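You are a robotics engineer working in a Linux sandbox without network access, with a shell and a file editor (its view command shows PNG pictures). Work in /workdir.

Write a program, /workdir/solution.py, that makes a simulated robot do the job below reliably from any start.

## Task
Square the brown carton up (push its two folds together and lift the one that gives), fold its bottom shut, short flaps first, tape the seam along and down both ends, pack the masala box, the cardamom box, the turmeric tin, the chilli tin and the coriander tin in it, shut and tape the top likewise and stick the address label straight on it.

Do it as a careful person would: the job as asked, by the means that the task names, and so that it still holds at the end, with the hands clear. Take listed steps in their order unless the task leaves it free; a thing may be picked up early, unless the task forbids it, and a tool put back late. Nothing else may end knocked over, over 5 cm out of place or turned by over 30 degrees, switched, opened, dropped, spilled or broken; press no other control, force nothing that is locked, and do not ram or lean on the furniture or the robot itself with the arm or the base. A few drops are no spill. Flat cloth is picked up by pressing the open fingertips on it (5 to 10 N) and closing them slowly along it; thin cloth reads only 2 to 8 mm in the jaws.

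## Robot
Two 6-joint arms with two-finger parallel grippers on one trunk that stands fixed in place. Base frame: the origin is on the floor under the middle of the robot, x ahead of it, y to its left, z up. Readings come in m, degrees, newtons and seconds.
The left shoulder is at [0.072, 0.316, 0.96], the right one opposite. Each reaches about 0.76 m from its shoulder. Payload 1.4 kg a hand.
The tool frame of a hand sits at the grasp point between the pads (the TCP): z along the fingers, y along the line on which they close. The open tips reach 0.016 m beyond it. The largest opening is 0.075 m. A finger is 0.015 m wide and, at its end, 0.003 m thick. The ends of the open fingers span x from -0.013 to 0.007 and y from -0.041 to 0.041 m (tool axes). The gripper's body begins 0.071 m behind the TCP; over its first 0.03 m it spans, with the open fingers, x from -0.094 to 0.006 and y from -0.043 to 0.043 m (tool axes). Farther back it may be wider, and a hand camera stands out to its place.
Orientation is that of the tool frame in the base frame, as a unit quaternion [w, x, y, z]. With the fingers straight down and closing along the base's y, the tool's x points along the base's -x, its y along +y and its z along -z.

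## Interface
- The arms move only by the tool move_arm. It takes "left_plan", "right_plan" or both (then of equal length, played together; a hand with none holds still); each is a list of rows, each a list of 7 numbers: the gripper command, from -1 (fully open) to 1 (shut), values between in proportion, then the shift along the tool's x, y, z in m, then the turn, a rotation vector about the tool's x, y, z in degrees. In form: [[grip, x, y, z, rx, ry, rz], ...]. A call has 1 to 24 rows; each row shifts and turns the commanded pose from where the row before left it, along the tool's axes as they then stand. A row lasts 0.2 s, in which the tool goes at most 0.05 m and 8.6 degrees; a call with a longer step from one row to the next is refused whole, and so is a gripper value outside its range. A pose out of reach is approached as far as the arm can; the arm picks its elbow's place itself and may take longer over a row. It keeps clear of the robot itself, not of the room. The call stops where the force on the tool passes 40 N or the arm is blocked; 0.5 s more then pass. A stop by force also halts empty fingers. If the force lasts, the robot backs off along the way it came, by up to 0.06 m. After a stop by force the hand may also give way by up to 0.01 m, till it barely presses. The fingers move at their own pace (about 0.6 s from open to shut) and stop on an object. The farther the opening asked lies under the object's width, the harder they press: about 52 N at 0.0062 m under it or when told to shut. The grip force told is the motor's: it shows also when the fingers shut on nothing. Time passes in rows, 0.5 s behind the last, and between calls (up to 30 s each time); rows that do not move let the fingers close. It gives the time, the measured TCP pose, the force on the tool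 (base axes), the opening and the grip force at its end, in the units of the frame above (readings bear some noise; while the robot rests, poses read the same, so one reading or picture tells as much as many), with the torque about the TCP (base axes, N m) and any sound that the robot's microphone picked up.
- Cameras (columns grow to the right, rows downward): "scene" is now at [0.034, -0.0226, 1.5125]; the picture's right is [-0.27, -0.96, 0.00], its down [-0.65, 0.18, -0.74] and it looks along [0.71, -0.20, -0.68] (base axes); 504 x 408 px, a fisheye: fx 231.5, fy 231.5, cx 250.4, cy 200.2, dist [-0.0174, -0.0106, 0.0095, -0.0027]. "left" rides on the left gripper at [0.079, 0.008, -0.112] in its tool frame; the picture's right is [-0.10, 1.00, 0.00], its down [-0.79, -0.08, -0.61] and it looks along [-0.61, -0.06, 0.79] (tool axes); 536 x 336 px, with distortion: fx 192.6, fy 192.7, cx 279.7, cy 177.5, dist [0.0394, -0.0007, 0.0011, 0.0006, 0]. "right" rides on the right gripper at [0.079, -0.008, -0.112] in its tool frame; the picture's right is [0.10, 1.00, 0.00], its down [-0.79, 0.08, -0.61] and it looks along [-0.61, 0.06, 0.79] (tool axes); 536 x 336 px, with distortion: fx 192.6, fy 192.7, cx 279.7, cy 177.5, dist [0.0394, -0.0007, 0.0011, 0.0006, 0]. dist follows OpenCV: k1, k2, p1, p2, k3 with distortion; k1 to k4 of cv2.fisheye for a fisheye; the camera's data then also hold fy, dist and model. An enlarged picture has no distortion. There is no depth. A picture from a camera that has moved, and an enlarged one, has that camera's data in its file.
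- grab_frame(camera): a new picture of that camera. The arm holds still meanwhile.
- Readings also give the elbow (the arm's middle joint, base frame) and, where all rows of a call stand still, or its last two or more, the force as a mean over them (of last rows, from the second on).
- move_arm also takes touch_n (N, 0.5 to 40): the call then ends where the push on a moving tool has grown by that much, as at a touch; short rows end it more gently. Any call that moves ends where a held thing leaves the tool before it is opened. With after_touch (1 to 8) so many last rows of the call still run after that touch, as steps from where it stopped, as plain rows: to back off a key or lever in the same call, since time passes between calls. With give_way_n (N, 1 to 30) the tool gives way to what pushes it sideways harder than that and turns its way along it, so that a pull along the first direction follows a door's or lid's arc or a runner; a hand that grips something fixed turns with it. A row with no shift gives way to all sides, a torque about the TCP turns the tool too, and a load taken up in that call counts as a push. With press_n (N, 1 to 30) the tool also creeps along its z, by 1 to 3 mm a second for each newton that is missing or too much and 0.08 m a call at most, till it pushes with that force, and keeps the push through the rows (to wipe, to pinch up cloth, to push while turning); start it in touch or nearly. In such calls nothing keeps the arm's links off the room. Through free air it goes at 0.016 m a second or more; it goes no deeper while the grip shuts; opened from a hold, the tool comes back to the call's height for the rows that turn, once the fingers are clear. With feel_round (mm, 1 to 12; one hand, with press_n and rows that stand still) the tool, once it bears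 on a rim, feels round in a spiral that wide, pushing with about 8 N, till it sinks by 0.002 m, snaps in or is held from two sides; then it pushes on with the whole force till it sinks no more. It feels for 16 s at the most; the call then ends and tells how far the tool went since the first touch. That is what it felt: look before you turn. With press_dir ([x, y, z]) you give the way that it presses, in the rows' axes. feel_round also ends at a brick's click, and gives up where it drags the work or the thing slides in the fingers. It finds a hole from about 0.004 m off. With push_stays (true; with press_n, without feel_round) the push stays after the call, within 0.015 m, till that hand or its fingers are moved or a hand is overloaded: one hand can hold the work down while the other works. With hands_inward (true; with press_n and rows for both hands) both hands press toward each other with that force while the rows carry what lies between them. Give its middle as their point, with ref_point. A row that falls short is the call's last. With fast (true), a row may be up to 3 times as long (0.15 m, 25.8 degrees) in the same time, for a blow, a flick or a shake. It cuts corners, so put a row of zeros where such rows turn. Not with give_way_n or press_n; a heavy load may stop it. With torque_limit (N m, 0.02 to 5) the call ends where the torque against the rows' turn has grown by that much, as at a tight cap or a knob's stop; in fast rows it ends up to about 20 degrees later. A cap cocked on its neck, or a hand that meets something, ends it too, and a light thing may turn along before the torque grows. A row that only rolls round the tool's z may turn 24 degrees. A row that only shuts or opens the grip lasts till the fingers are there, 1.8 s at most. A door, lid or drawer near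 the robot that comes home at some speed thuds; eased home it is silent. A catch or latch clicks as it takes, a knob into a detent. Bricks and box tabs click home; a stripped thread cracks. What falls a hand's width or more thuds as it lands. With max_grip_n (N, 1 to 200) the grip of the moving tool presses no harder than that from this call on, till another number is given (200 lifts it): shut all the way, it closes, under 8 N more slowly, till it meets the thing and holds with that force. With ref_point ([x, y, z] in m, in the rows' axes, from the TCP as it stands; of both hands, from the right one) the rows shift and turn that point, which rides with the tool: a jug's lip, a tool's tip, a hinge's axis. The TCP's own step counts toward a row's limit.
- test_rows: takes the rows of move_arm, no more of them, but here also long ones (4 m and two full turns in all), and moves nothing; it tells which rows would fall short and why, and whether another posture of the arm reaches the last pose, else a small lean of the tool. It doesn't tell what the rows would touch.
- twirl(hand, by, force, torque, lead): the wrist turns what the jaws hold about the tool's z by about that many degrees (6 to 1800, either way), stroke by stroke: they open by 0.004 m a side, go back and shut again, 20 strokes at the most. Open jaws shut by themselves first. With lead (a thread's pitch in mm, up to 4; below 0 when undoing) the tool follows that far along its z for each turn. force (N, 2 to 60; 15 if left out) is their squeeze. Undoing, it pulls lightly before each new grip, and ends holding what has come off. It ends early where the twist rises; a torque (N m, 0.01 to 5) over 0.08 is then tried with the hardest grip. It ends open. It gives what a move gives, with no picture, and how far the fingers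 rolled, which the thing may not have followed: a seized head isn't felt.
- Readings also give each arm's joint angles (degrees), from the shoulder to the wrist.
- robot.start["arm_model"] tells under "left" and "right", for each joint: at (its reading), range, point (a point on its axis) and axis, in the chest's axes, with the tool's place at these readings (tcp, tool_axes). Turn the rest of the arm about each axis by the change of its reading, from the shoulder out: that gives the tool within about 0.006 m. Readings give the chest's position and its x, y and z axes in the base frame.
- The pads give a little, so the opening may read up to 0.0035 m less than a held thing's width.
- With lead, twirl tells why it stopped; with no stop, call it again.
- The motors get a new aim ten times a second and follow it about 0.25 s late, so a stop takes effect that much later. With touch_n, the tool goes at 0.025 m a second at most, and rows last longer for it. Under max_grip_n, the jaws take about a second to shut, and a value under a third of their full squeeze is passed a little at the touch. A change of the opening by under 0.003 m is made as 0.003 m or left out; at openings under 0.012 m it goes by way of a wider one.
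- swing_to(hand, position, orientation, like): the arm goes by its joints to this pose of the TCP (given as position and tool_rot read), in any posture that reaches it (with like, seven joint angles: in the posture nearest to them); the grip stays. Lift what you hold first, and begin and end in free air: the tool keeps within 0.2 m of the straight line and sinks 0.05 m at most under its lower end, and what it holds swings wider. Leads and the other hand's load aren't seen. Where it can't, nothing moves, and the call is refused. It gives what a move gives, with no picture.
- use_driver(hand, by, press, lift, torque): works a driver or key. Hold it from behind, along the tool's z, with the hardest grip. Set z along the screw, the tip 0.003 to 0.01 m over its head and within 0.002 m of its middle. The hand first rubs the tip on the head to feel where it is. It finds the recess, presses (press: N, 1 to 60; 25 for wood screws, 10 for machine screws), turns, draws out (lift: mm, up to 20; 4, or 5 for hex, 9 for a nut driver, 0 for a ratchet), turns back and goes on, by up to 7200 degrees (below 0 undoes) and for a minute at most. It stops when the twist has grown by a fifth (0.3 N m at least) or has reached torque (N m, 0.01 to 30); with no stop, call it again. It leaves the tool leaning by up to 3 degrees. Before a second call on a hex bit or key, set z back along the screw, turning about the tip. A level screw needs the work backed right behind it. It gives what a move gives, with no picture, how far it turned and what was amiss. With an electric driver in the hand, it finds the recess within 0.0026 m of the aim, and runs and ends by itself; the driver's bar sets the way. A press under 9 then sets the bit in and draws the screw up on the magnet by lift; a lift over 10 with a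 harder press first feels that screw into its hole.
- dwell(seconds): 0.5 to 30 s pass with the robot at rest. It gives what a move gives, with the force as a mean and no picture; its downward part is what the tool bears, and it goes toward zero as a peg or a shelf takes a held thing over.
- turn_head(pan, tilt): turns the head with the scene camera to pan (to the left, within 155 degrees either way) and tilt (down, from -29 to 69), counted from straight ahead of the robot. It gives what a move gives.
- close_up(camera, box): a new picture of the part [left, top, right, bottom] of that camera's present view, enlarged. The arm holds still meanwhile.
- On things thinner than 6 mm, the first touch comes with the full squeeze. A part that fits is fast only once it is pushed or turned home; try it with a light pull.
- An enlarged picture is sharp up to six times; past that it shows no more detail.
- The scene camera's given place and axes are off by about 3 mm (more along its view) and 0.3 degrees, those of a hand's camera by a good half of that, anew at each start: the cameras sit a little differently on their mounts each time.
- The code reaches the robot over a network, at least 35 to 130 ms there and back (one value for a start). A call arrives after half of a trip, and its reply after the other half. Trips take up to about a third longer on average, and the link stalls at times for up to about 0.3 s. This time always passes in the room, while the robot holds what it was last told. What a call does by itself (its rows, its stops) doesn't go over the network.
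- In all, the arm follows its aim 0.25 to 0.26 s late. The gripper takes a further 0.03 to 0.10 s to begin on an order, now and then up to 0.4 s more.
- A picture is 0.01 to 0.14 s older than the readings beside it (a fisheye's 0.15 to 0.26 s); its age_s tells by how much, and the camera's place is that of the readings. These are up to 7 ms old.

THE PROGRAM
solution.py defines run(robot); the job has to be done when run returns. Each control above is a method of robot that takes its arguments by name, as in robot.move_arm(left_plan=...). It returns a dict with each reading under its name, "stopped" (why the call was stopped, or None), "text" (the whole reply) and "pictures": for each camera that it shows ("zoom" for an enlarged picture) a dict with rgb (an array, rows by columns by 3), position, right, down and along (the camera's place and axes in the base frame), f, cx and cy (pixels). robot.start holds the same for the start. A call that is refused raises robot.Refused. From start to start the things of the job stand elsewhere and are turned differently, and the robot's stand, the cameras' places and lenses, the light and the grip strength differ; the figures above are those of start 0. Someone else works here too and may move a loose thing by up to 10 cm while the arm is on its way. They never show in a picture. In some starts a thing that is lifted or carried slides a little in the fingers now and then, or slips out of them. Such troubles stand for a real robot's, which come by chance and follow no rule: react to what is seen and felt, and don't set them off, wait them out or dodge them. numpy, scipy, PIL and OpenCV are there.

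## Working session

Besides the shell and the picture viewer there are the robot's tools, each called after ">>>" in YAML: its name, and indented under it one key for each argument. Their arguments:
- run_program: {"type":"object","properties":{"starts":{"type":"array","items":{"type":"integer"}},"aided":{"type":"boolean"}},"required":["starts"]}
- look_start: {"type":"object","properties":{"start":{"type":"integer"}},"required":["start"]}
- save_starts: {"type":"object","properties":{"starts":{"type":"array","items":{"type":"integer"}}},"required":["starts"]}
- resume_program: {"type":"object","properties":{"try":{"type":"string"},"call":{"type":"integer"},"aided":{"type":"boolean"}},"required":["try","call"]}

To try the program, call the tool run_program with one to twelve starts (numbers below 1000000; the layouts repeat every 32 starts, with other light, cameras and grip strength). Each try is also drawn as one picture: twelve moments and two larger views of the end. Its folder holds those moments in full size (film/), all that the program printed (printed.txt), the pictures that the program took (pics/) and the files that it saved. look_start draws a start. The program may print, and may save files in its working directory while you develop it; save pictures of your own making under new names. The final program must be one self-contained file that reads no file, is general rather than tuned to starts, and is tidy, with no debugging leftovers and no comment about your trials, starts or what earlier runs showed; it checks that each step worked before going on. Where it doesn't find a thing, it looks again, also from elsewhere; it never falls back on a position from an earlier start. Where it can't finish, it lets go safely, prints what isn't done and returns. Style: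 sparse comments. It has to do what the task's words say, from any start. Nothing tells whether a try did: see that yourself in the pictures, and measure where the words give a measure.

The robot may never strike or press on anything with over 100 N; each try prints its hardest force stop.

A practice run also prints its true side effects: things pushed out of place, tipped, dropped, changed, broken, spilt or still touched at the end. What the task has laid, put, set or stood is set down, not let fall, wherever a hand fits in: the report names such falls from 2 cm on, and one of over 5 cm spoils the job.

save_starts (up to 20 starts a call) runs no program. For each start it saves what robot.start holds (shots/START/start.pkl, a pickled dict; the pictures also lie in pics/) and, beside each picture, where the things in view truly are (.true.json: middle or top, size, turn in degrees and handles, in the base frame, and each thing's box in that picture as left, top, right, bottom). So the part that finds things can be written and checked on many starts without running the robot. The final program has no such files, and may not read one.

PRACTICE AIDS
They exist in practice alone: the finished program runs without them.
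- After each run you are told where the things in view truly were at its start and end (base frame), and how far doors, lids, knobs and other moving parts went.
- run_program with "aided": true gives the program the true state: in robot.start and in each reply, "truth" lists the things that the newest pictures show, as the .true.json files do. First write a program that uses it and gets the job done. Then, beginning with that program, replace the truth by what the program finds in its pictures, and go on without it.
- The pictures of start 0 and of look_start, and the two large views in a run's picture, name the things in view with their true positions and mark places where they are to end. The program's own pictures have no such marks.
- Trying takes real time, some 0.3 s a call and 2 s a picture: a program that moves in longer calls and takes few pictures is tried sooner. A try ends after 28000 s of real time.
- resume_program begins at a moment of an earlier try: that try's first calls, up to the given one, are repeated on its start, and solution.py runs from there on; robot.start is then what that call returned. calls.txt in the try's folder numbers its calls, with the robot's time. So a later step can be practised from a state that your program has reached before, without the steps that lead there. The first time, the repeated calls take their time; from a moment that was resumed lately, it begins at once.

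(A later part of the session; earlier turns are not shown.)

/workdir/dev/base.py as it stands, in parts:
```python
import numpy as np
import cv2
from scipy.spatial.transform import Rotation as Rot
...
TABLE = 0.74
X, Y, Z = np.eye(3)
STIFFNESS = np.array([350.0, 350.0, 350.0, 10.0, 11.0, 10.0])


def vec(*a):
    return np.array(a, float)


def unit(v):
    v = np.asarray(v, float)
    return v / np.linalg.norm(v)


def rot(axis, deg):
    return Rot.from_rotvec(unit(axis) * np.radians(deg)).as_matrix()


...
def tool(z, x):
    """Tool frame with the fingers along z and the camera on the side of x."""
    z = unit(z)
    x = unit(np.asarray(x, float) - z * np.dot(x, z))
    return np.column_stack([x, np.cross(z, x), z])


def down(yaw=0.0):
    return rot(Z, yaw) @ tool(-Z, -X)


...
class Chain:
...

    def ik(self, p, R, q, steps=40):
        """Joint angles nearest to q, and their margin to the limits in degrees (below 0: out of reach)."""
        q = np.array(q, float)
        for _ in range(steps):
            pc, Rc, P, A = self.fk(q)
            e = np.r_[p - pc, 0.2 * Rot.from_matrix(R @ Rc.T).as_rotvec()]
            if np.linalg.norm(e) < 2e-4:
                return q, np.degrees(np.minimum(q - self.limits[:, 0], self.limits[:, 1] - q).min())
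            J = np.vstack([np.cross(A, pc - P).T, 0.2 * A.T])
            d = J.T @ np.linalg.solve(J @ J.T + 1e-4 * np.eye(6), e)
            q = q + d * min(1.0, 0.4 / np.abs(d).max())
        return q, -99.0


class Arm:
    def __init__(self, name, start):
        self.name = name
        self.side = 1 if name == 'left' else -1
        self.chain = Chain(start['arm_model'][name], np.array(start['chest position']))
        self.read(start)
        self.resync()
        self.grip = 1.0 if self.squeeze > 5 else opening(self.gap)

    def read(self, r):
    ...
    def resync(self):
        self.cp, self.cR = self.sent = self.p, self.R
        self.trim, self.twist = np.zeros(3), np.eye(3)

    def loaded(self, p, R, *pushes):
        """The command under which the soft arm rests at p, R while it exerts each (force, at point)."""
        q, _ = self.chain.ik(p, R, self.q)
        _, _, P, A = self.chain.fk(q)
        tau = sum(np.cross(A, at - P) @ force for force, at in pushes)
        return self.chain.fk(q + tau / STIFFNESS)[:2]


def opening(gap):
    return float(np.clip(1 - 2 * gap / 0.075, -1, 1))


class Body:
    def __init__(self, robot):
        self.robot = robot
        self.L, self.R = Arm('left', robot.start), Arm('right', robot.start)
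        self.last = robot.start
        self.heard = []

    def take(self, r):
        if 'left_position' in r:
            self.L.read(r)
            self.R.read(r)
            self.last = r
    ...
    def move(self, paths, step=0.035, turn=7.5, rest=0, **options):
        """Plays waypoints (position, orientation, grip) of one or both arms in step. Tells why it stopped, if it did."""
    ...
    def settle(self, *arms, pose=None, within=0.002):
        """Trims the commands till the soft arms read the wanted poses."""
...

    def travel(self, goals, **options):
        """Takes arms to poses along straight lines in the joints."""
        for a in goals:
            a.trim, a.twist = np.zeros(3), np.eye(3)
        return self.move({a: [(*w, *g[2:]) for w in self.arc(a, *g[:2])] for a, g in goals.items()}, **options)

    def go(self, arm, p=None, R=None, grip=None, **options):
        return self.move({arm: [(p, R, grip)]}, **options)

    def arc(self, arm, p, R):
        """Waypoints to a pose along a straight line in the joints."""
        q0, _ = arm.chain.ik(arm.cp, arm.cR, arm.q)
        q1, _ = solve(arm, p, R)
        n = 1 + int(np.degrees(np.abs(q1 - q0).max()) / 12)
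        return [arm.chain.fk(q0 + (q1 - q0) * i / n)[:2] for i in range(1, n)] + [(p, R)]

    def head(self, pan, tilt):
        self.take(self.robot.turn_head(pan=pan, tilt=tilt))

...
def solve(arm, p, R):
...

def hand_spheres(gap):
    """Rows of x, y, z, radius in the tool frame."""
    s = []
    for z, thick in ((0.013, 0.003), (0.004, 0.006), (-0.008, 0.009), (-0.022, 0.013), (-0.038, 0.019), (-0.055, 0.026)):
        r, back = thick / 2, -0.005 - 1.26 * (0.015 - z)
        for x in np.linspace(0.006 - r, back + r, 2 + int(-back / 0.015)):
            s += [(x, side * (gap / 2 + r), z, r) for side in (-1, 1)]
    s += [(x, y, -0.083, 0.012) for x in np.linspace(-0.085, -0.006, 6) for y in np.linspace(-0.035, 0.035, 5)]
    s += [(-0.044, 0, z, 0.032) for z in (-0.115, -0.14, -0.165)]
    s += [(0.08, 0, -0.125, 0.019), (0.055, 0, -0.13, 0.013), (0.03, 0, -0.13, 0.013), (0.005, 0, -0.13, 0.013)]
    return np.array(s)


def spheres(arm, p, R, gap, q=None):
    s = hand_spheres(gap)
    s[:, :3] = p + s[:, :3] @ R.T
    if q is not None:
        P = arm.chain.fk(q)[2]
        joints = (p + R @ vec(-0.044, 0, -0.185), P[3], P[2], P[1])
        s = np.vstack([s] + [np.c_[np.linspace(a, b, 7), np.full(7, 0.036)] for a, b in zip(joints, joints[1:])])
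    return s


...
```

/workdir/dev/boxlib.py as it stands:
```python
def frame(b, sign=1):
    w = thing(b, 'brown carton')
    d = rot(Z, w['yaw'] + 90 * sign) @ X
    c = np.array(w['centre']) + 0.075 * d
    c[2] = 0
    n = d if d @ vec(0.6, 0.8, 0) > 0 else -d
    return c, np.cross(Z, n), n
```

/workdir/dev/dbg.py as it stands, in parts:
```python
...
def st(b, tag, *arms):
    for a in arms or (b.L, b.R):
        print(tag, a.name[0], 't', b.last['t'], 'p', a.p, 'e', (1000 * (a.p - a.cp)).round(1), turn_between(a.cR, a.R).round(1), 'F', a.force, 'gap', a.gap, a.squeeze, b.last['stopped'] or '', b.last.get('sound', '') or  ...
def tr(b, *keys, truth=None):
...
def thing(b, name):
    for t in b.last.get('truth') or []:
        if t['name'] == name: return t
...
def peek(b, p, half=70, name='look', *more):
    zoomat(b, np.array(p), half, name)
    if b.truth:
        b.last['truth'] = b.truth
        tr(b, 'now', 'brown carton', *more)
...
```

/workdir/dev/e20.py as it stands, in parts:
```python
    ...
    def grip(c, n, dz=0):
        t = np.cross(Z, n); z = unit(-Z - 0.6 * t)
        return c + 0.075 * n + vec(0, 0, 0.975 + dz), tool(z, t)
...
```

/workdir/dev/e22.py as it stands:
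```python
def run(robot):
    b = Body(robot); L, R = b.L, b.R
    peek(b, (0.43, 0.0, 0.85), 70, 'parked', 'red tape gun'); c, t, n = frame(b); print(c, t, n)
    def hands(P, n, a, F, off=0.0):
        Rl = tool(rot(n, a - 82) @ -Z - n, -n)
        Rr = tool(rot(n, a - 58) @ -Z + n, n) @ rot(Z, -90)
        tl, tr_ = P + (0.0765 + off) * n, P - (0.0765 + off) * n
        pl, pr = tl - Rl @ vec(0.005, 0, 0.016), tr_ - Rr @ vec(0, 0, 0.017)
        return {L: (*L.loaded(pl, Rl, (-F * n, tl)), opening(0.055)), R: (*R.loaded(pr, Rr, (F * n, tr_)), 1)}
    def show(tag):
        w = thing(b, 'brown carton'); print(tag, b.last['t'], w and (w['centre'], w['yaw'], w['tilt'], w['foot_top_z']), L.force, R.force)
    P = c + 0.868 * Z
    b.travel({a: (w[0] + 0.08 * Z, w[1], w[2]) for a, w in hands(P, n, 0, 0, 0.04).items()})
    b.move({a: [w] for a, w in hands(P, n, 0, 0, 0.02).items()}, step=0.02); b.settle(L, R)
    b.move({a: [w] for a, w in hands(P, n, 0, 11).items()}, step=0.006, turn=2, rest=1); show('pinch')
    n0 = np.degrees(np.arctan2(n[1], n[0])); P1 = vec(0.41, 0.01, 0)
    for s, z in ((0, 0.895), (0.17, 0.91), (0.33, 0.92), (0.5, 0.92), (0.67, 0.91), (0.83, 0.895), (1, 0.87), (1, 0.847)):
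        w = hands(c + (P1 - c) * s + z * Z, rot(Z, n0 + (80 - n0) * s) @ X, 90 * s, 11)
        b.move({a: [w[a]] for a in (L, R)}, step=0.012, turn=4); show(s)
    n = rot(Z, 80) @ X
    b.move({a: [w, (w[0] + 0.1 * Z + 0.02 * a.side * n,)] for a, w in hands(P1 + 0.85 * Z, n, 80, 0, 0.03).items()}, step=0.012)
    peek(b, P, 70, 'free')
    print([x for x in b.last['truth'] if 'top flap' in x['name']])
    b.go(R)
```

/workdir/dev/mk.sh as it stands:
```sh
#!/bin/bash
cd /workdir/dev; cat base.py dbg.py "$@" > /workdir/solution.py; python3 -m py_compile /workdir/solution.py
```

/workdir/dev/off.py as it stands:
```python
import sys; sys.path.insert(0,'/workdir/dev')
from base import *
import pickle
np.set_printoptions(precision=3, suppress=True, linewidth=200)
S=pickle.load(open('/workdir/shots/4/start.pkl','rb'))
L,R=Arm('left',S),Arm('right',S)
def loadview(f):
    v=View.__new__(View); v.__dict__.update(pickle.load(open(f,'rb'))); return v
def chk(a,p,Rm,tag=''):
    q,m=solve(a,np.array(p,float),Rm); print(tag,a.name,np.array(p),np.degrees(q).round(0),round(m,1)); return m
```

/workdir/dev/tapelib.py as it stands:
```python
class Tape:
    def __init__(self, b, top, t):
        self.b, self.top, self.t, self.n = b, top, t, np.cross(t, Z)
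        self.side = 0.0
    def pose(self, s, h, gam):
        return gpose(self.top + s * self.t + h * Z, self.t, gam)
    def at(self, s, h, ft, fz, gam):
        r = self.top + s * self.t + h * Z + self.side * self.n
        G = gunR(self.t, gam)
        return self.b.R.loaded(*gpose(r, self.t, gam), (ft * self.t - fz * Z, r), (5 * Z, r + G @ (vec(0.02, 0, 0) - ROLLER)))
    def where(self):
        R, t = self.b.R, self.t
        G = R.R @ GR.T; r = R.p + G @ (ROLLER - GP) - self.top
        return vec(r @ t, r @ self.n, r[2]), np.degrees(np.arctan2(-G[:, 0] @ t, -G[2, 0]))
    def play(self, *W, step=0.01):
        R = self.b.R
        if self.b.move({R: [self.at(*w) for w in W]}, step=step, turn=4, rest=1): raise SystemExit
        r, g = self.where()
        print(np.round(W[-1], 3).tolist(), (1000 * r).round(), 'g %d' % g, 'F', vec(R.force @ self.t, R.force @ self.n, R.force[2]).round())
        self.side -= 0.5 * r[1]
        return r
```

>>> resume_program:
  try: "039_start28"
  call: 167
  aided: true

```text
start 28: the program ran to its end; ended at 360 s after 20 calls; force stops 0; side effects: none; picture: runs/046_start28/film.png
truly, at the start (base frame, m): brown carton middle [0.415, 0.075, 0.742], turned -90.0 degrees; masala box middle [0.49, 0.444, 0.758], turned -144.0 degrees; brown carton inside top [0.37, 0.075, 0.818], turned -90.0 degrees; cardamom box middle [0.553, 0.277, 0.758], turned 27.0 degrees; turmeric tin middle [0.27, 0.364, 0.76], turned -55.0 degrees; chilli tin middle [0.374, 0.37, 0.76], turned 18.0 degrees; coriander tin middle [0.624, 0.187, 0.76], turned -115.0 degrees; address label middle [0.405, -0.43, 0.815], turned -90.0 degrees; label feeder middle [0.431, -0.43, 0.777], turned -90.0 degrees; red tape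 gun middle [0.438, -0.281, 0.769], turned 2.0 degrees; brown carton left bottom flap middle [0.33, 0.11, 0.748], turned to 0.0 degrees (shut 90.0, open 0.0); brown carton left wall middle [0.415, 0.11, 0.748], turned to 2.0 degrees (shut 90.0, open 0.0); brown carton front bottom flap middle [0.326, 0.075, 0.742], turned to 0.0 degrees (shut 90.0, open 0.0); brown carton left top flap middle [0.5, 0.11, 0.748], turned to 0.0 degrees (shut 90.0, open 0.0); brown carton right bottom flap middle [0.33, -0.11, 0.744], turned to -0.0 degrees (shut 90.0, open 0.0); brown carton front top flap middle [0.504, 0.075, 0.742], turned to 0.0 degrees (shut 90.0, open 0.0)
truly, at the end (base frame, m): brown carton middle [0.576, -0.088, 0.792], turned 177.0 degrees; masala box middle [0.49, 0.444, 0.758], turned -144.0 degrees; brown carton inside top [0.58, -0.012, 0.748], turned 177.0 degrees; cardamom box middle [0.553, 0.277, 0.758], turned 27.0 degrees; turmeric tin middle [0.27, 0.364, 0.76], turned -55.0 degrees; chilli tin middle [0.374, 0.37, 0.76], turned 18.0 degrees; coriander tin middle [0.624, 0.187, 0.76], turned -115.0 degrees; address label middle [0.405, -0.43, 0.815], turned -90.0 degrees; brown carton right top flap middle [0.466, -0.006, 0.877], turned to 0.9 degrees (shut 90.0, open 0.0); brown carton back top flap middle [0.578, 0.065, 0.881], turned to 1.0 degrees (shut 90.0, open 0.0); brown carton front top flap middle [0.576, -0.088, 0.881], turned to 0.8 degrees (shut 90.0, open 0.0); brown carton right wall middle [0.465, -0.005, 0.792], turned to 87.4 degrees (shut 90.0, open 0.0); red tape gun middle [0.375, -0.224, 0.769], turned -42.0 degrees; brown carton back wall middle [0.578, 0.065, 0.792], turned to 92.6 degrees (shut 90.0, open 0.0); brown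 carton back bottom flap middle [0.576, 0.027, 0.742], turned to 90.3 degrees (shut 90.0, open 0.0); brown carton front bottom flap middle [0.578, -0.05, 0.742], turned to 90.2 degrees (shut 90.0, open 0.0)
truly, parts that move: brown carton left bottom flap turns from 90 (shut) to 0 (open) degrees: 0 at the start, 0 to 90.6 on the way, 90.6 at the end; brown carton left wall turns from 90 (shut) to 0 (open) degrees: 2 at the start, 2 to 87.4 on the way, 87.4 at the end; brown carton front bottom flap turns from 90 (shut) to 0 (open) degrees: 0 at the start, 0 to 90.2 on the way, 90.2 at the end; brown carton left top flap turns from 90 (shut) to 0 (open) degrees: 0 at the start, 0 to 0 on the way, 0 at the end; brown carton right bottom flap turns from 90 (shut) to 0 (open) degrees: -0 at the start, -0 to 92 on the way, 90 at the end; brown carton front top flap turns from 90 (shut) to 0 (open) degrees: 0 at the start, 0 to 0.9 on the way, 0.8 at the end; brown carton back bottom flap turns from 90 (shut) to 0 (open) degrees: 90.3 at the start, 90.3 to 90.3 on the way, 90.3 at the end; brown carton back wall turns from 90 (shut) to 0 (open) degrees: 92.6 at the start, 92.6 to 92.6 on the way, 92.6 at the end
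restored from /workdir/runs/039_start28/state.pkl 0.0009 330.1
   truth: bbf=90; brown carton [0.421, -0.075, 0.866] yaw -23.0 tilt 90; btf=1; bw=93; fbf=90; ftf=1; lbf=91; lw=87; rbf=92; red tape gun [0.375, -0.224, 0.769] yaw -42.0 tilt 0
[ 0.4503 -0.006   0.    ] [-0.9205  0.3907  0.    ] [0.3907 0.9205 0.    ]
pinch 344.4 ([0.431, -0.076, 0.867], -21.0, 90, [0.817, 0.918]) [ 3.6 11.9 -2.4] [ -7.2 -12.    3.6]
0 345.6 ([0.431, -0.077, 0.893], -21.0, 91, [0.842, 0.943]) [ 5.5  8.6 -4.8] [-2.8 -9.8 -3.3]
0.17 347.0 ([0.435, -0.08, 0.909], -14.0, 89, [0.831, 0.986]) [ 1.6  9.1 -4. ] [-2.1 -7.7 -2.5]
0.33 348.4 ([0.426, -0.077, 0.916], -12.0, 89, [0.817, 1.015]) [ 3.1  8.2 -2.6] [-6.9 -9.5 -2.3]
0.5 350.0 ([0.423, -0.076, 0.917], -11.0, 89, [0.803, 1.03]) [ 1.5  9.5 -2.4] [-6.8 -9.1 -2.2]
0.67 351.8 ([0.416, -0.073, 0.906], -6.0, 87, [0.786, 1.027]) [-2.6  8.8  1.1] [-5.9 -8.6 -1.8]
0.83 353.4 ([0.412, -0.068, 0.9], -6.0, 88, [0.781, 1.019]) [-2.3 10.3  0.2] [-5.6 -9.9  1.1]
1 354.9 ([0.413, -0.067, 0.899], -6.0, 88, [0.78, 1.019]) [-3.3 10.7  1. ] [ -5.4 -10.    3.2]
1 355.9 ([0.416, -0.068, 0.899], -5.0, 88, [0.779, 1.018]) [0.6 9.7 0.9] [ -1.  -10.9   4.2]
   truth: bbf=90; brown carton [0.576, -0.088, 0.792] yaw 177.0 tilt 90; btf=1; bw=93; fbf=90; ftf=1; ltf=0; rtf=1; rw=87
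[{'name': 'brown carton right top flap', 'centre': [0.466, -0.006, 0.877], 'handles': [[0.466, -0.006, 0.907]], 'moves': 'turns', 'axis': [0.01, 1.0, 0.0], 'pivot': [0.465, -0.006, 0.839], 'now': 0.9, 'shut_open': [90.0, 0.0]}, {'name': 'brown carton back top flap', 'centre': [0.578, 0.065, 0.881], 'handles': [[0.578, 0.064, 0.911]], 'moves': 'turns', 'axis': [1.0, -0.05, 0.0], 'pivot': [0.578, 0.065, 0.843], 'now': 1.0, 'shut_open': [90.0, 0.0]}, {'name': 'brown carton front top flap', 'centre': [0.576, -0.088, 0.881], 'handles': [[0.576, -0.087, 0.911]], 'moves': 'turns', 'axis': [-1.0, 0.05, 0.0], 'pivot': [0.576, -0.088, 0.843], 'now': 0.8, 'shut_open': [90.0, 0.0]}, {'name': 'brown carton left top flap', 'centre': [0.689, -0.017, 0.877], 'handles': [[0.688, -0.017, 0.907]], 'moves': 'turns', 'axis': [-0.01, -1.0, 0.0], 'pivot': [0.689, -0.017, 0.839], 'now': 0.0, 'shut_open': [90.0, 0.0]}]
```

```bash
cd /workdir/dev; cat >> boxlib.py <<'EOF'
def standup(b, arm, edge, d, half, c, far, height=0.177):
    """edge: middle of the upper flap's free edge; d: from it into the tube; far: where the held wall faces at the end."""
    def hold(d, pitch):
        F = np.column_stack([d, np.cross(Z, d), Z]) @ rot(Y, pitch)
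        z = F @ rot(Z, -35 * arm.side) @ X
        return tool(z, arm.side * np.cross(F @ Z, z))
    R0 = hold(d, 22); g = edge + 0.014 * d
    b.travel({arm: (g - 0.06 * R0[:, 2] + 0.012 * Z, R0, opening(0.05))}); b.settle(arm)
    b.go(arm, g, step=0.012); b.go(arm, grip=1); st(b, 'flap', arm)
    e = c + half * far + (TABLE + height - 0.014) * Z
    a0, a1 = (np.degrees(np.arctan2(v[1], v[0])) for v in (d, far))
    top = max(g[2] + 0.09, e[2] + 0.07)
    way = [(g + (e - g) * s * vec(1, 1, 0) + (z - g[2]) * Z, hold(rot(Z, a0 + (a1 - a0) * s) @ X, p)) for s, z, p in
           ((0.05, g[2] + 0.05, 30), (0.25, top, 45), (0.6, top, 65), (1, e[2] + 0.045, 88))]
    for w in way:
        b.move({arm: [w]}, step=0.015, turn=4); tr(b, 'now', 'brown carton')
    b.go(arm, e - 0.002 * Z, step=0.008); st(b, 'set', arm)
    b.go(arm, grip=opening(0.04)); b.go(arm, arm.cp - 0.06 * arm.cR[:, 2])
EOF
python3 - <<'EOF'
s=open('e22.py').read()
s=s.replace("((0, 0.895), (0.17, 0.91), (0.33, 0.92), (0.5, 0.92), (0.67, 0.91), (0.83, 0.895), (1, 0.87), (1, 0.847))","((0, 0.91), (0.17, 0.93), (0.33, 0.94), (0.5, 0.94), (0.67, 0.935), (0.83, 0.92), (1, 0.895), (1, 0.847))")
s=s[:s.index("    print([x for")]+'''    b.travel({L: (vec(0.33, 0.33, 0.98), down(), 1)})
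    f = thing(b, 'brown carton left top flap'); print(f)
    d = unit(np.array(f['pivot']) - f['handles'][0]); edge = np.array(f['pivot']) - 0.076 * d; d = unit(d * vec(1, 1, 0))
    standup(b, R, edge, d, 0.11, vec(0.44, 0.02, 0), rot(Z, -28) @ X)
    b.travel({R: (vec(0.33, -0.3, 0.98), down(), 1)})
    peek(b, P, 70, 'up'); b.go(R)
'''
open('e22.py','w').write(s)
EOF
./mk.sh boxlib.py gunlib.py tapelib.py e22.py
```

```text
(no output)
```

>>> resume_program:
  try: "039_start28"
  call: 167
  aided: true

```text
start 28: the program ran to its end; ended at 390 s after 37 calls; force stops 0; side effects: none; picture: runs/047_start28/film.png
truly, at the start (base frame, m): brown carton middle [0.415, 0.075, 0.742], turned -90.0 degrees; masala box middle [0.49, 0.444, 0.758], turned -144.0 degrees; brown carton inside top [0.37, 0.075, 0.818], turned -90.0 degrees; cardamom box middle [0.553, 0.277, 0.758], turned 27.0 degrees; turmeric tin middle [0.27, 0.364, 0.76], turned -55.0 degrees; chilli tin middle [0.374, 0.37, 0.76], turned 18.0 degrees; coriander tin middle [0.624, 0.187, 0.76], turned -115.0 degrees; address label middle [0.405, -0.43, 0.815], turned -90.0 degrees; label feeder middle [0.431, -0.43, 0.777], turned -90.0 degrees; red tape gun middle [0.438, -0.281, 0.769], turned 2.0 degrees; brown carton left bottom flap middle [0.33, 0.11, 0.748], turned to 0.0 degrees (shut 90.0, open 0.0); brown carton left wall middle [0.415, 0.11, 0.748], turned to 2.0 degrees (shut 90.0, open 0.0); brown carton front bottom flap middle [0.326, 0.075, 0.742], turned to 0.0 degrees (shut 90.0, open 0.0); brown carton left top flap middle [0.5, 0.11, 0.748], turned to 0.0 degrees (shut 90.0, open 0.0); brown carton right bottom flap middle [0.33, -0.11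, 0.744], turned to -0.0 degrees (shut 90.0, open 0.0); brown carton front top flap middle [0.504, 0.075, 0.742], turned to 0.0 degrees (shut 90.0, open 0.0)
truly, at the end (base frame, m): brown carton middle [0.393, 0.011, 0.853], turned 50.0 degrees; masala box middle [0.49, 0.444, 0.758], turned -144.0 degrees; brown carton inside top [0.476, 0.042, 0.857], turned 50.0 degrees; cardamom box middle [0.553, 0.277, 0.758], turned 27.0 degrees; turmeric tin middle [0.27, 0.364, 0.76], turned -55.0 degrees; chilli tin middle [0.374, 0.37, 0.76], turned 18.0 degrees; coriander tin middle [0.624, 0.187, 0.76], turned -115.0 degrees; address label middle [0.405, -0.43, 0.815], turned -90.0 degrees; brown carton back top flap middle [0.422, 0.185, 0.854], turned to 0.9 degrees (shut 90.0, open 0.0); brown carton left top flap middle [0.373, 0.121, 0.965], turned to 0.1 degrees (shut 90.0, open 0.0); red tape gun middle [0.375, -0.224, 0.769], turned -42.0 degrees; label feeder middle [0.431, -0.43, 0.777], turned -90.0 degrees; brown carton left wall middle [0.439, 0.067, 0.965], turned to 87.5 degrees (shut 90.0, open 0.0); brown carton back wall middle [0.491, 0.129, 0.854], turned to 92.5 degrees (shut 90.0, open 0.0); brown carton front top flap middle [0.325, 0.067, 0.853], turned to 0.3 degrees (shut 90.0, open 0.0); brown carton right top flap middle [0.379, 0.128, 0.743], turned to 1.3 degrees (shut 90.0, open 0.0)
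truly, parts that move: brown carton left bottom flap turns from 90 (shut) to 0 (open) degrees: 0 at the start, 0 to 90.6 on the way, 90 at the end; brown carton left wall turns from 90 (shut) to 0 (open) degrees: 2 at the start, 2 to 87.5 on the way, 87.5 at the end; brown carton front bottom flap turns from 90 (shut) to 0 (open) degrees: 0 at the start, 0 to 90.2 on the way, 90.2 at the end; brown carton left top flap turns from 90 (shut) to 0 (open) degrees: 0 at the start, 0 to 0.1 on the way, 0.1 at the end; brown carton right bottom flap turns from 90 (shut) to 0 (open) degrees: -0 at the start, -0 to 92 on the way, 90.7 at the end; brown carton front top flap turns from 90 (shut) to 0 (open) degrees: 0 at the start, 0 to 0.8 on the way, 0.3 at the end; brown carton back bottom flap turns from 90 (shut) to 0 (open) degrees: 90.3 at the start, 90.3 to 90.3 on the way, 90.3 at the end; brown carton back wall turns from 90 (shut) to 0 (open) degrees: 92.6 at the start, 92.5 to 92.6 on the way, 92.5 at the end
restored from /workdir/runs/039_start28/state.pkl 0.0009 330.1
   truth: bbf=90; brown carton [0.421, -0.075, 0.866] yaw -23.0 tilt 90; btf=1; bw=93; fbf=90; ftf=1; lbf=91; lw=87; rbf=92; red tape gun [0.375, -0.224, 0.769] yaw -42.0 tilt 0
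[ 0.4503 -0.006   0.    ] [-0.9205  0.3907  0.    ] [0.3907 0.9205 0.    ]
pinch 344.5 ([0.431, -0.077, 0.866], -20.0, 90, [0.816, 0.917]) [ 2.5 13.5 -0.8] [ -4.6 -12.3   5.4]
0 345.9 ([0.432, -0.077, 0.908], -20.0, 91, [0.857, 0.96]) [ 6.1 11.8 -5.1] [ -3.  -11.6  -2.6]
0.17 347.3 ([0.436, -0.08, 0.928], -14.0, 89, [0.851, 1.006]) [ 2.5  9.9 -3.9] [-1.8 -8.2 -3.3]
0.33 348.7 ([0.428, -0.078, 0.937], -12.0, 89, [0.838, 1.035]) [ 2.9  9.4 -1.9] [ -7.1 -10.5  -2.9]
0.5 350.0 ([0.422, -0.076, 0.936], -12.0, 89, [0.822, 1.05]) [ 0.4  9.7 -2.3] [ -7.6 -10.1  -3. ]
0.67 351.6 ([0.416, -0.073, 0.929], -6.0, 87, [0.808, 1.049]) [-1.8  9.   0.6] [-7.1 -9.9 -2.1]
0.83 353.0 ([0.412, -0.071, 0.917], -8.0, 89, [0.796, 1.037]) [-2.9  9.8  0.4] [-7.1 -8.9 -2.1]
1 354.7 ([0.406, -0.067, 0.899], -6.0, 88, [0.779, 1.018]) [-2.5 10.7  1. ] [-6.1 -9.7 -0.5]
1 356.2 ([0.418, -0.069, 0.894], -5.0, 88, [0.774, 1.015]) [ 1.5 12.3  1.2] [  0.6 -12.8   5.4]
   truth: bbf=90; brown carton [0.43, -0.074, 0.853] yaw 79.0 tilt 88; btf=1; bw=92; fbf=90; ftf=0; lbf=90; ltf=0; lw=88; rw=88
{'name': 'brown carton left top flap', 'centre': [0.361, 0.013, 0.965], 'handles': [[0.331, 0.019, 0.965]], 'moves': 'turns', 'axis': [-0.2, -0.98, 0.0], 'pivot': [0.398, 0.006, 0.965], 'now': 0.1, 'shut_open': [90.0, 0.0]}
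flap r t 375.2 p [0.3361 0.0173 0.9635] e [-1.  -0.5 -1.5] [-0.2  0.4  0.1] F [-1.44 -2.71  1.09] gap 0.0 42.8  
   truth: bbf=90; brown carton [0.393, 0.011, 0.853] yaw 50.0 tilt 88; btf=1; bw=92; fbf=90; ftf=0; lbf=90; ltf=0; lw=88; rw=88
   truth: bbf=90; brown carton [0.393, 0.011, 0.853] yaw 50.0 tilt 88; btf=1; bw=92; fbf=90; ftf=0; lbf=90; ltf=0; lw=88; rtf=1
   truth: bbf=90; brown carton [0.393, 0.011, 0.853] yaw 50.0 tilt 88; btf=1; bw=92; fbf=90; ftf=0; lbf=90; ltf=0; lw=88; rtf=1
   truth: bbf=90; brown carton [0.393, 0.011, 0.853] yaw 50.0 tilt 88; btf=1; bw=92; fbf=90; ftf=0; lbf=90; ltf=0; lw=88; rw=88
set r t 384.2 p [ 0.5348 -0.0302  0.8952] e [-2.3  1.4 -5.8] [-0.5  0.9 -0. ] F [5.5 3.3 0.6] gap 0.0 42.9  
   truth: bbf=90; brown carton [0.393, 0.011, 0.853] yaw 50.0 tilt 88; btf=1; bw=92; ftf=0; lbf=90; ltf=0; lw=88; rtf=1
```

```bash
cd /workdir/dev; python3 - <<'EOF'
s=open('base.py').read()
# batch kinematics
s=s.replace('''    def ik(self, p, R, q, steps=40):''','''    def many(self, Q):
        """Tool positions, orientations and joint points for rows of joint angles."""
        R, t, P = np.tile(np.eye(3), (len(Q), 1, 1)), np.zeros((len(Q), 3)), []
        for i in range(6):
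            P.append(R @ self.points[i] + t)
            a, K = (Q[:, i] - self.at[i])[:, None, None], self.cross[i]
            R = R @ (np.eye(3) + np.sin(a) * K + (1 - np.cos(a)) * (K @ K))
            t = P[-1] - R @ self.points[i]
        return R @ self.tcp + t, R @ self.R, P

    def ik(self, p, R, q, steps=40):''')
s=s.replace('''        self.read(start)
        self.resync()
''','''        self.load = np.zeros((0, 4))
        self.read(start)
        self.resync()
''')
s=s.replace('''    def loaded(self, p, R, *pushes):''','''    def balls(self, Q, gap):
        """Centres and radii of balls that cover arm, hand and load, for rows of joint angles."""
        p, R, P = self.chain.many(np.atleast_2d(Q))
        hand = np.vstack([hand_spheres(gap), self.load])
        joints = (p + R @ vec(-0.044, 0, -0.185), P[3], P[2], P[1])
        links = [np.linspace(a, b, n, axis=1) for a, b, n in zip(joints, joints[1:], (3, 7, 7))]
        centres = np.concatenate([p[:, None] + hand[:, :3] @ R.transpose(0, 2, 1)] + links, axis=1)
        return centres, np.r_[hand[:, 3], np.full(17, 0.038)]

    def loaded(self, p, R, *pushes):''')
s=s.replace('''        self.heard = []

''','''        self.heard = []
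        self.blocks = {'table': [(vec(0.7, 0, TABLE - 0.1), np.eye(3), vec(1.0, 2.0, 0.2))],
                       'trunk': [(vec(0.0, 0, 1.1), np.eye(3), vec(0.14, 0.12, 1.0))]}
        self.dice = np.random.default_rng(0)

''',1)
a=s.index("    def travel(self"); e=s.index("    def go(self")
s=s[:a]+'''    def other(self, arm):
        return self.R if arm is self.L else self.L

    def room(self, arm, Q, gap, beside=None, ignore=()):
        """How far the arm stays from the things and from the other arm, for rows of joint angles."""
        c, r = arm.balls(Q, gap)
        blocks = [k for name, ks in self.blocks.items() if name not in ignore for k in ks]
        least = np.min([(outside(c, *k) - r).min(1) for k in blocks], axis=0)
        other = self.other(arm)
        c2, r2 = other.balls(other.q if beside is None else beside, other.gap)
        d = (c ** 2).sum(2)[:, :, None] + (c2 ** 2).sum(2)[:, None] - 2 * c @ c2.transpose(0, 2, 1)
        return np.minimum(least, (np.sqrt(np.maximum(d, 0)) - r[:, None] - r2).min((1, 2)))

    def route(self, arm, goal, gap, wide=0.028):
        """Joint corners of a short way to the goal that keeps off everything known."""
        ends = np.array([arm.q, goal])
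        tight = self.room(arm, ends, gap) - 0.004
        tips = arm.chain.many(ends)[0]

        def lack(way):
            Q = np.vstack([np.linspace(a, b, 2 + int(np.abs(b - a).max() / 0.07)) for a, b in zip(way, way[1:])])
            near = np.linalg.norm(arm.chain.many(Q)[0][:, None] - tips, axis=2)
            return (np.minimum(wide, (tight + 0.2 * near).min(1)) - self.room(arm, Q, gap)).max()

        def cost(way):
            return 400 * max(lack(way), 0) + sum(np.linalg.norm((b - a) * SWEEP) for a, b in zip(way, way[1:]))

        if lack(ends) <= 0:
            return ends
        low, high = (arm.chain.limits + vec(0.12, -0.12)).T
        lifts = [np.radians([0, -a, -e, 0, 0, 0]) for a in (0, 10, 25) for e in (0, 15, 30)]
        ways = [np.array([ends[0], *np.clip(ends + d, low, high), ends[1]]) for d in lifts]
        best, way = min(((cost(w), w) for w in ways), key=lambda cw: cw[0])
        for k in range(400):
            if k >= 40 and k % 20 == 0 and lack(way) <= 0.001:
                break
            trial = way.copy()
            moved = self.dice.choice([[1, 0], [0, 1], [1, 1]])[:, None] * self.dice.normal(0, self.dice.choice([0.05, 0.15, 0.4]), 6)
            trial[1:3] = np.clip(trial[1:3] + moved, low, high)
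            c = cost(trial)
            if c < best:
                best, way = c, trial
        return way

    def travel(self, goals, **options):
        """Takes arms through free air to poses (position, orientation and grip, if that changes)."""
        for a, (p, R, *grip) in goals.items():
            q, margin = solve(a, p, R)
            gap = max(a.gap, 0.0375 * (1 - grip[0])) if grip else a.gap
            way = self.route(a, q, gap)
            Q = np.vstack([np.linspace(u, v, 2 + int(np.abs(v - u).max() / 0.17))[1:] for u, v in zip(way, way[1:])])
            a.trim, a.twist = np.zeros(3), np.eye(3)
            poses = list(zip(*a.chain.many(Q)[:2]))[:-1] + [(p, R)]
            why = self.move({a: [(*w, *grip) for w in poses]}, **{'step': 0.045, 'turn': 8.4, **options})
            if why:
                return why

'''+s[e:]
a=s.index("    def arc(self"); e=s.index("    def head(self")
s=s[:a]+s[e:]
s=s.replace("X, Y, Z = np.eye(3)\n","X, Y, Z = np.eye(3)\nSWEEP = np.array([1.0, 1.0, 0.8, 0.5, 0.5, 0.3])\n")
s=s[:s.index("def spheres(arm")]+'''def outside(points, middle, axes, size):
    """Signed distance of points from a block."""
    d = np.abs((points - middle) @ axes) - np.asarray(size) / 2
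    return np.linalg.norm(np.maximum(d, 0), axis=-1) + np.minimum(d.max(-1), 0)
'''
s=s.replace("def hand_spheres(gap):","@lru_cache(64)\ndef hand_spheres(gap):").replace("import numpy as np\n","from functools import lru_cache\n\nimport numpy as np\n")
open('base.py','w').write(s)
EOF
cat >> boxlib.py <<'EOF'
def truthblocks(b, *skip):
    """Obstacles from the truth."""
    T = {t['name']: t for t in b.last.get('truth') or []}
    for name, size in (('masala box', (0.085, 0.048, 0.036)), ('cardamom box', (0.085, 0.048, 0.036)), ('turmeric tin', (0.054, 0.054, 0.041)), ('chilli tin', (0.054, 0.054, 0.041)),
                       ('coriander tin', (0.054, 0.054, 0.041)), ('red tape gun', (0.31, 0.125, 0.058)), ('label feeder', (0.12, 0.118, 0.075))):
        if name in T and name not in skip: b.blocks[name] = [(np.array(T[name]['centre']), rot(Z, T[name]['yaw']), np.array(size))]
    b.blocks['card'] = [(vec(0.8, 0, 0.87), np.eye(3), vec(0.14, 0.5, 0.26))]
def boxblock(b, c, t, size):
    b.blocks['carton'] = [(c * vec(1, 1, 0) + (TABLE + size[2] / 2) * Z, np.column_stack([t, np.cross(Z, t), Z]), np.array(size))]
EOF
python3 - <<'EOF'
s=open('/workdir/dev/e22.py').read()
a=s.index("    n0 = np.degrees"); e=s.index("    peek(b, P, 70, 'free')")
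s=s[:a]+'''    n0 = np.degrees(np.arctan2(n[1], n[0])); n1 = rot(Z, 78) @ X; f = np.cross(n1, Z)
    pivot = vec(0.325, 0.035, TABLE)
    def rolled(a): return pivot + rot(n1, a) @ (0.127 * Z - 0.112 * f)
    way = [hands(c + (rolled(55) - c) * s * vec(1, 1, 0) + z * Z, rot(Z, n0 + (78 - n0) * s) @ X, 60 * s, 12) for s, z in ((0, 0.91), (0.25, 0.925), (0.5, 0.935), (0.75, 0.935), (1, 0.925))]
    way += [hands(rolled(a), n1, a, 12) for a in (60, 70, 80, 90)]
    for w in way:
        b.move({a: [w[a]] for a in (L, R)}, step=0.012, turn=4); show('roll')
    b.move({a: [w, (w[0] + 0.02 * a.side * n1,)] for a, w in hands(rolled(90), n1, 85, 0, 0.025).items()}, step=0.012)
    boxblock(b, rolled(90) - 0.037 * f, f, (0.18, 0.155, 0.225))
'''+s[e:]
s=s.replace("    P = c + 0.868 * Z\n","    P = c + 0.868 * Z; truthblocks(b); boxblock(b, c, t, (0.225, 0.155, 0.18))\n")
s=s.replace("    b.travel({a: (w[0] + 0.08 * Z, w[1], w[2]) for a, w in hands(P, n, 0, 0, 0.04).items()})\n","    b.travel(hands(P, n, 0, 0, 0.04))\n")
s=s.replace("    b.travel({R: (vec(0.33, -0.3, 0.98), down(), 1)})","    boxblock(b, vec(0.44, 0.02, 0), rot(Z, 152) @ X, (0.225, 0.155, 0.18))\n    b.travel({R: (vec(0.33, -0.3, 0.98), down(), 1)})")
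open('/workdir/dev/e22.py','w').write(s)
EOF
cat > t10.py <<'EOF'
from off import *
import time
class Rb: start=S
b=Body(Rb)
b.blocks['c']=[(vec(0.4,0,0.85),np.eye(3),vec(0.18,0.155,0.225))]
b.R.q=solve(b.R,vec(0.42,-0.12,0.86),tool(vec(0,1,-1),-Y))[0]
g=solve(b.R,vec(0.27,-0.03,0.97),tool(vec(0.8,0.5,-0.35),vec(0.5,-0.8,0)))
print(g); t=time.time(); w=b.route(b.R,g[0],0.05); print(time.time()-t, np.degrees(w).round())
Q=np.vstack([np.linspace(u,v,10) for u,v in zip(w,w[1:])]); print(b.room(b.R,Q,0.05))
EOF
python3 t10.py; ./mk.sh boxlib.py gunlib.py tapelib.py e22.py
```

```text
(array([ 1.333, -0.197,  2.681, -0.434,  2.286, -1.243]), np.float64(21.36333842699042))
0.36356616020202637 [[ 15.  25. 107.  34.  47. -70.]
 [ 10.   7. 109.  22.  60. -91.]
 [ 70. -43. 142.   1. 139. -76.]
 [ 76. -11. 154. -25. 131. -71.]]
[0.012 0.016 0.022 0.028 0.036 0.042 0.05  0.059 0.068 0.078 0.078 0.063 0.056 0.059 0.073 0.09  0.102 0.076 0.06  0.057 0.057 0.047 0.037 0.029 0.022 0.016 0.011 0.007 0.003 0.   ]
```

>>> resume_program:
  try: "039_start28"
  call: 167
  aided: true

```text
start 28: the program ran to its end; ended at 396 s after 36 calls; force stops 0; side effects: none; picture: runs/048_start28/film.png
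truly, at the start (base frame, m): brown carton middle [0.415, 0.075, 0.742], turned -90.0 degrees; masala box middle [0.49, 0.444, 0.758], turned -144.0 degrees; brown carton inside top [0.37, 0.075, 0.818], turned -90.0 degrees; cardamom box middle [0.553, 0.277, 0.758], turned 27.0 degrees; turmeric tin middle [0.27, 0.364, 0.76], turned -55.0 degrees; chilli tin middle [0.374, 0.37, 0.76], turned 18.0 degrees; coriander tin middle [0.624, 0.187, 0.76], turned -115.0 degrees; address label middle [0.405, -0.43, 0.815], turned -90.0 degrees; label feeder middle [0.431, -0.43, 0.777], turned -90.0 degrees; red tape gun middle [0.438, -0.281, 0.769], turned 2.0 degrees; brown carton left bottom flap middle [0.33, 0.11, 0.748], turned to 0.0 degrees (shut 90.0, open 0.0); brown carton left wall middle [0.415, 0.11, 0.748], turned to 2.0 degrees (shut 90.0, open 0.0); brown carton front bottom flap middle [0.326, 0.075, 0.742], turned to 0.0 degrees (shut 90.0, open 0.0); brown carton left top flap middle [0.5, 0.11, 0.748], turned to 0.0 degrees (shut 90.0, open 0.0); brown carton right bottom flap middle [0.33, -0.11, 0.744], turned to -0.0 degrees (shut 90.0, open 0.0); brown carton front top flap middle [0.504, 0.075, 0.742], turned to 0.0 degrees (shut 90.0, open 0.0)
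truly, at the end (base frame, m): brown carton middle [0.404, -0.044, 0.792], turned 149.0 degrees; masala box middle [0.49, 0.444, 0.758], turned -144.0 degrees; brown carton inside top [0.444, 0.021, 0.748], turned 149.0 degrees; cardamom box middle [0.553, 0.277, 0.758], turned 27.0 degrees; turmeric tin middle [0.27, 0.364, 0.76], turned -55.0 degrees; chilli tin middle [0.374, 0.37, 0.76], turned 18.0 degrees; coriander tin middle [0.624, 0.187, 0.76], turned -115.0 degrees; address label middle [0.405, -0.43, 0.815], turned -90.0 degrees; red tape gun middle [0.375, -0.224, 0.769], turned -42.0 degrees; label feeder middle [0.431, -0.43, 0.777], turned -90.0 degrees; brown carton right top flap middle [0.346, 0.081, 0.877], turned to 1.3 degrees (shut 90.0, open 0.0); brown carton front top flap middle [0.404, -0.044, 0.881], turned to 0.1 degrees (shut 90.0, open 0.0); brown carton back top flap middle [0.478, 0.09, 0.881], turned to 0.9 degrees (shut 90.0, open 0.0); brown carton right wall middle [0.346, 0.081, 0.792], turned to 87.4 degrees (shut 90.0, open 0.0); brown carton back wall middle [0.478, 0.09, 0.792], turned to 92.6 degrees (shut 90.0, open 0.0); brown carton left top flap middle [0.538, -0.036, 0.877], turned to -2.9 degrees (shut 90.0, open 0.0)
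truly, parts that move: brown carton left bottom flap turns from 90 (shut) to 0 (open) degrees: 0 at the start, 0 to 90.6 on the way, 90 at the end; brown carton left wall turns from 90 (shut) to 0 (open) degrees: 2 at the start, 2 to 87.4 on the way, 87.4 at the end; brown carton front bottom flap turns from 90 (shut) to 0 (open) degrees: 0 at the start, 0 to 90.2 on the way, 90.2 at the end; brown carton left top flap turns from 90 (shut) to 0 (open) degrees: 0 at the start, -16.8 to 0.6 on the way, -2.9 at the end; brown carton right bottom flap turns from 90 (shut) to 0 (open) degrees: -0 at the start, -0 to 92 on the way, 90 at the end; brown carton front top flap turns from 90 (shut) to 0 (open) degrees: 0 at the start, 0 to 0.8 on the way, 0.1 at the end; brown carton back bottom flap turns from 90 (shut) to 0 (open) degrees: 90.3 at the start, 90.3 to 90.3 on the way, 90.3 at the end; brown carton back wall turns from 90 (shut) to 0 (open) degrees: 92.6 at the start, 92.6 to 92.6 on the way, 92.6 at the end
9 330.1
   truth: bbf=90; brown carton [0.421, -0.075, 0.866] yaw -23.0 tilt 90; btf=1; bw=93; fbf=90; ftf=1; lbf=91; lw=87; rbf=92; red tape gun [0.375, -0.224, 0.769] yaw -42.0 tilt 0
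[ 0.4503 -0.006   0.    ] [-0.9205  0.3907  0.    ] [0.3907 0.9205 0.    ]
pinch 349.0 ([0.431, -0.076, 0.867], -21.0, 90, [0.817, 0.918]) [ 5.7 11.8 -2.4] [ -5.9 -13.8   1.7]
roll 350.6 ([0.432, -0.078, 0.906], -20.0, 90, [0.856, 0.957]) [ 5.8 11.7 -4.3] [ -2.3 -11.3  -2.4]
roll 352.2 ([0.42, -0.077, 0.923], -13.0, 89, [0.845, 1.001]) [ 4.4  9.9 -2.1] [-2.  -9.9 -3.7]
roll 353.6 ([0.402, -0.07, 0.932], -9.0, 88, [0.834, 1.03]) [ 2.7  9.7 -1.7] [ -6.1 -10.8  -3.5]
roll 355.0 ([0.383, -0.061, 0.931], -7.0, 87, [0.818, 1.044]) [ 1.5  8.9 -2. ] [ -6.  -10.9  -2.6]
roll 356.4 ([0.363, -0.053, 0.916], -5.0, 87, [0.797, 1.035]) [ 1.9  9.4 -1. ] [ -6.8 -11.1  -2.4]
roll 357.6 ([0.372, -0.054, 0.896], -5.0, 88, [0.776, 1.017]) [-2.4 11.4  1.2] [ -4.2 -12.8   2.6]
roll 358.8 ([0.401, -0.059, 0.879], 2.0, 87, [0.76, 0.999]) [-1.6 10.1  0.4] [-6.  -9.8 -1.9]
roll 360.0 ([0.425, -0.064, 0.863], 20.0, 87, [0.749, 0.978]) [-2.   9.5  1.3] [ -6.4 -10.5  -1.9]
roll 361.3 ([0.442, -0.065, 0.853], 80.0, 87, [0.743, 0.963]) [-3.9 12.3  1.6] [ -7.1 -10.9   1.7]
   truth: bbf=90; brown carton [0.439, -0.065, 0.853] yaw 80.0 tilt 87; btf=1; bw=93; fbf=90; ftf=0; lbf=90; ltf=-0; lw=87; rw=87
{'name': 'brown carton left top flap', 'centre': [0.369, 0.021, 0.965], 'handles': [[0.339, 0.026, 0.965]], 'moves': 'turns', 'axis': [-0.18, -0.98, 0.0], 'pivot': [0.406, 0.014, 0.965], 'now': -0.0, 'shut_open': [90.0, 0.0]}
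flap r t 380.8 p [0.351  0.0243 0.9901] e [ 6.  -0.6 25.1] [ 5.6  0.3 -0.2] F [-1.67 -0.85  6.38] gap 0.0026 58.0  
   truth: bbf=90; brown carton [0.39, -0.058, 0.865] yaw 163.0 tilt 88; btf=1; bw=93; fbf=90; ftf=0; lbf=90; ltf=-5; lw=87; rtf=1; rw=87
   truth: bbf=90; brown carton [0.385, -0.067, 0.9] yaw 162.0 tilt 90; btf=1; bw=93; fbf=90; ftf=0; lbf=90; ltf=-5; lw=87; rtf=1; rw=87
   truth: bbf=90; brown carton [0.398, -0.065, 0.905] yaw 156.0 tilt 91; btf=1; bw=93; fbf=90; ftf=0; lbf=90; ltf=-7; lw=87; rtf=1; rw=87
   truth: bbf=90; brown carton [0.422, -0.054, 0.824] yaw 149.0 tilt 92; btf=1; bw=93; fbf=90; ftf=0; lbf=90; ltf=-9; lw=87; rtf=1; rw=87
set r t 389.4 p [ 0.5364 -0.0306  0.9029] e [-0.7  1.   1.9] [ 0.5 -0.6 -0.2] F [5.4 1.9 3.6] gap 0.0026 58.2  
   truth: bbf=90; brown carton [0.404, -0.044, 0.792] yaw 149.0 tilt 90; btf=1; bw=93; ftf=0; ltf=-3; rbf=90; rtf=1; rw=87
```

```bash
cd /workdir/dev; cat > flaplib.py <<'EOF'
def flap_pose(arm, c, t, rim, short, a, face=1):
    """Pose whose shut fingertips hold the flap on that arm's side at angle a, from outside (face 1) or inside."""
    n = np.cross(t, Z)
    d = -arm.side * (t if short else n)
    hinge = c + rim * Z - d * (0.11 if short else 0.075)
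    if not short:
        R = tool(-Z + 0.6 * d - (0.55 if arm.side > 0 else 0.1) * t, t)
    elif arm.side > 0:
        R = tool(-Z + np.interp(a, (30, 120), (0.7, 0.45)) * d, t)
    else:
        R = tool(-Z + np.interp(a, (0, 120), (0.75, 0.45)) * n, -n)
        hinge = hinge - 0.015 * n
    s, k = np.sin(np.radians(a)), np.cos(np.radians(a))
    tip = hinge + 0.056 * (s * d + k * Z) + 0.006 * face * (s * Z - k * d)
    if face * a < 0:
        tip = hinge + 0.076 * (s * d + k * Z) - 0.02 * Z - 0.006 * face * d
    return tip - 0.016 * R[:, 2], R, 1
def bar_pose(c, t, rim, h):
    n = np.cross(t, Z)
    R = rot(t, -BARLEAN) @ tool(-Z - 0.79 * t, -t)
    return c + (rim + h) * Z - 0.058 * t - 0.025 * n - R @ vec(-0.005, 0, 0.016), R, 1
BARLEAN = 0
EOF
cat > t10.py <<'EOF'
from off import *
exec(open('flaplib.py').read())
class Rb: start=S
b=Body(Rb); L,R=b.L,b.R; L.gap=R.gap=0.0
c=vec(0.44,0.02,0); t=rot(Z,152)@X; n=np.cross(t,Z)
for rim in (0.841,0.915):
  for short in (1,0):
    for face,A in ((1,(-60,-30,0,45,90,125)),(-1,(15,0,-45,-90))):
        row=[]
        for a in A:
            (ql,ml),(qr,mr)=(solve(k,*flap_pose(k,c,t,rim,short,a,face)[:2]) for k in (L,R))
            row.append('%d:%d/%d/%d'%(a,ml,mr,1000*b.room(L,ql,0.0,qr)[0]))
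        print(rim,short,face,' '.join(row))
  for BARLEAN in (-15,0,15,25):
    qr,mr=solve(R,*bar_pose(c,t,rim,0)[:2])
    print('bar',BARLEAN,bar_pose(c,t,rim,0)[1][:,2],round(mr),round(solve(R,*bar_pose(c,t,rim,0.07)[:2])[1]),[round(1000*b.room(L,solve(L,*flap_pose(L,c,t,rim,0,a)[:2])[0],0.0,qr)[0]) for a in (-30,0,30,50,60)])
for s in (-0.062,0.012,0.072):
    for nn in (-0.035,0.035):
        print(s,nn,[(p,round(solve(L,c+s*t+nn*n+0.79*Z,tool(-Z-np.tan(np.radians(p))*t,t))[1]),round(solve(L,c+s*t+nn*n+0.9*Z,tool(-Z-np.tan(np.radians(p))*t,t))[1])) for p in (0,8,16,24)])
EOF
python3 t10.py
```

```text
0.841 1 1 -60:30/43/117 -30:39/43/126 0:48/48/134 45:57/49/62 90:65/50/12 125:64/50/18
0.841 1 -1 15:55/51/85 0:51/50/124 -45:40/45/129 -90:31/49/105
0.841 0 1 -60:43/47/117 -30:42/55/145 0:45/60/155 45:52/56/75 90:57/55/34 125:57/55/47
0.841 0 -1 15:49/57/94 0:47/59/134 -45:43/56/143 -90:47/48/105
bar -15 [ 0.452 -0.47  -0.758] 13 11 [78, 38, 11, 0, -5]
bar 0 [ 0.547 -0.291 -0.785] 12 12 [97, 58, 31, 17, 13]
bar 15 [ 0.643 -0.112 -0.758] 12 12 [114, 76, 49, 36, 31]
bar 25 [ 0.703  0.002 -0.711] 13 13 [123, 87, 60, 47, 42]
0.915 1 1 -60:43/22/120 -30:50/24/126 0:49/30/134 45:50/32/62 90:50/35/12 125:51/35/19
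0.915 1 -1 15:50/34/85 0:49/33/124 -45:51/27/129 -90:43/32/123
0.915 0 1 -60:27/53/191 -30:26/47/197 0:29/45/158 45:37/47/75 90:47/54/34 125:53/55/47
0.915 0 -1 15:34/45/94 0:31/45/134 -45:28/48/196 -90:33/56/179
bar -15 [ 0.452 -0.47  -0.758] 10 -9 [78, 39, 11, 0, -5]
bar 0 [ 0.547 -0.291 -0.785] 12 12 [97, 58, 31, 17, 13]
bar 15 [ 0.643 -0.112 -0.758] 12 12 [114, 76, 49, 36, 31]
bar 25 [ 0.703  0.002 -0.711] 13 13 [123, 87, 60, 47, 42]
-0.062 -0.035 [(0, -99, -99), (8, -99, -99), (16, 33, -99), (24, 53, 31)]
-0.062 0.035 [(0, -99, -99), (8, -99, -99), (16, 37, -99), (24, 55, 34)]
0.012 -0.035 [(0, 21, -99), (8, 37, 16), (16, 52, 31), (24, 66, 45)]
0.012 0.035 [(0, 24, -2), (8, 40, 19), (16, 54, 34), (24, 69, 47)]
0.072 -0.035 [(0, 36, 15), (8, 48, 27), (16, 61, 39), (24, 63, 51)]
0.072 0.035 [(0, 38, 17), (8, 50, 29), (16, 63, 41), (24, 60, 53)]
```

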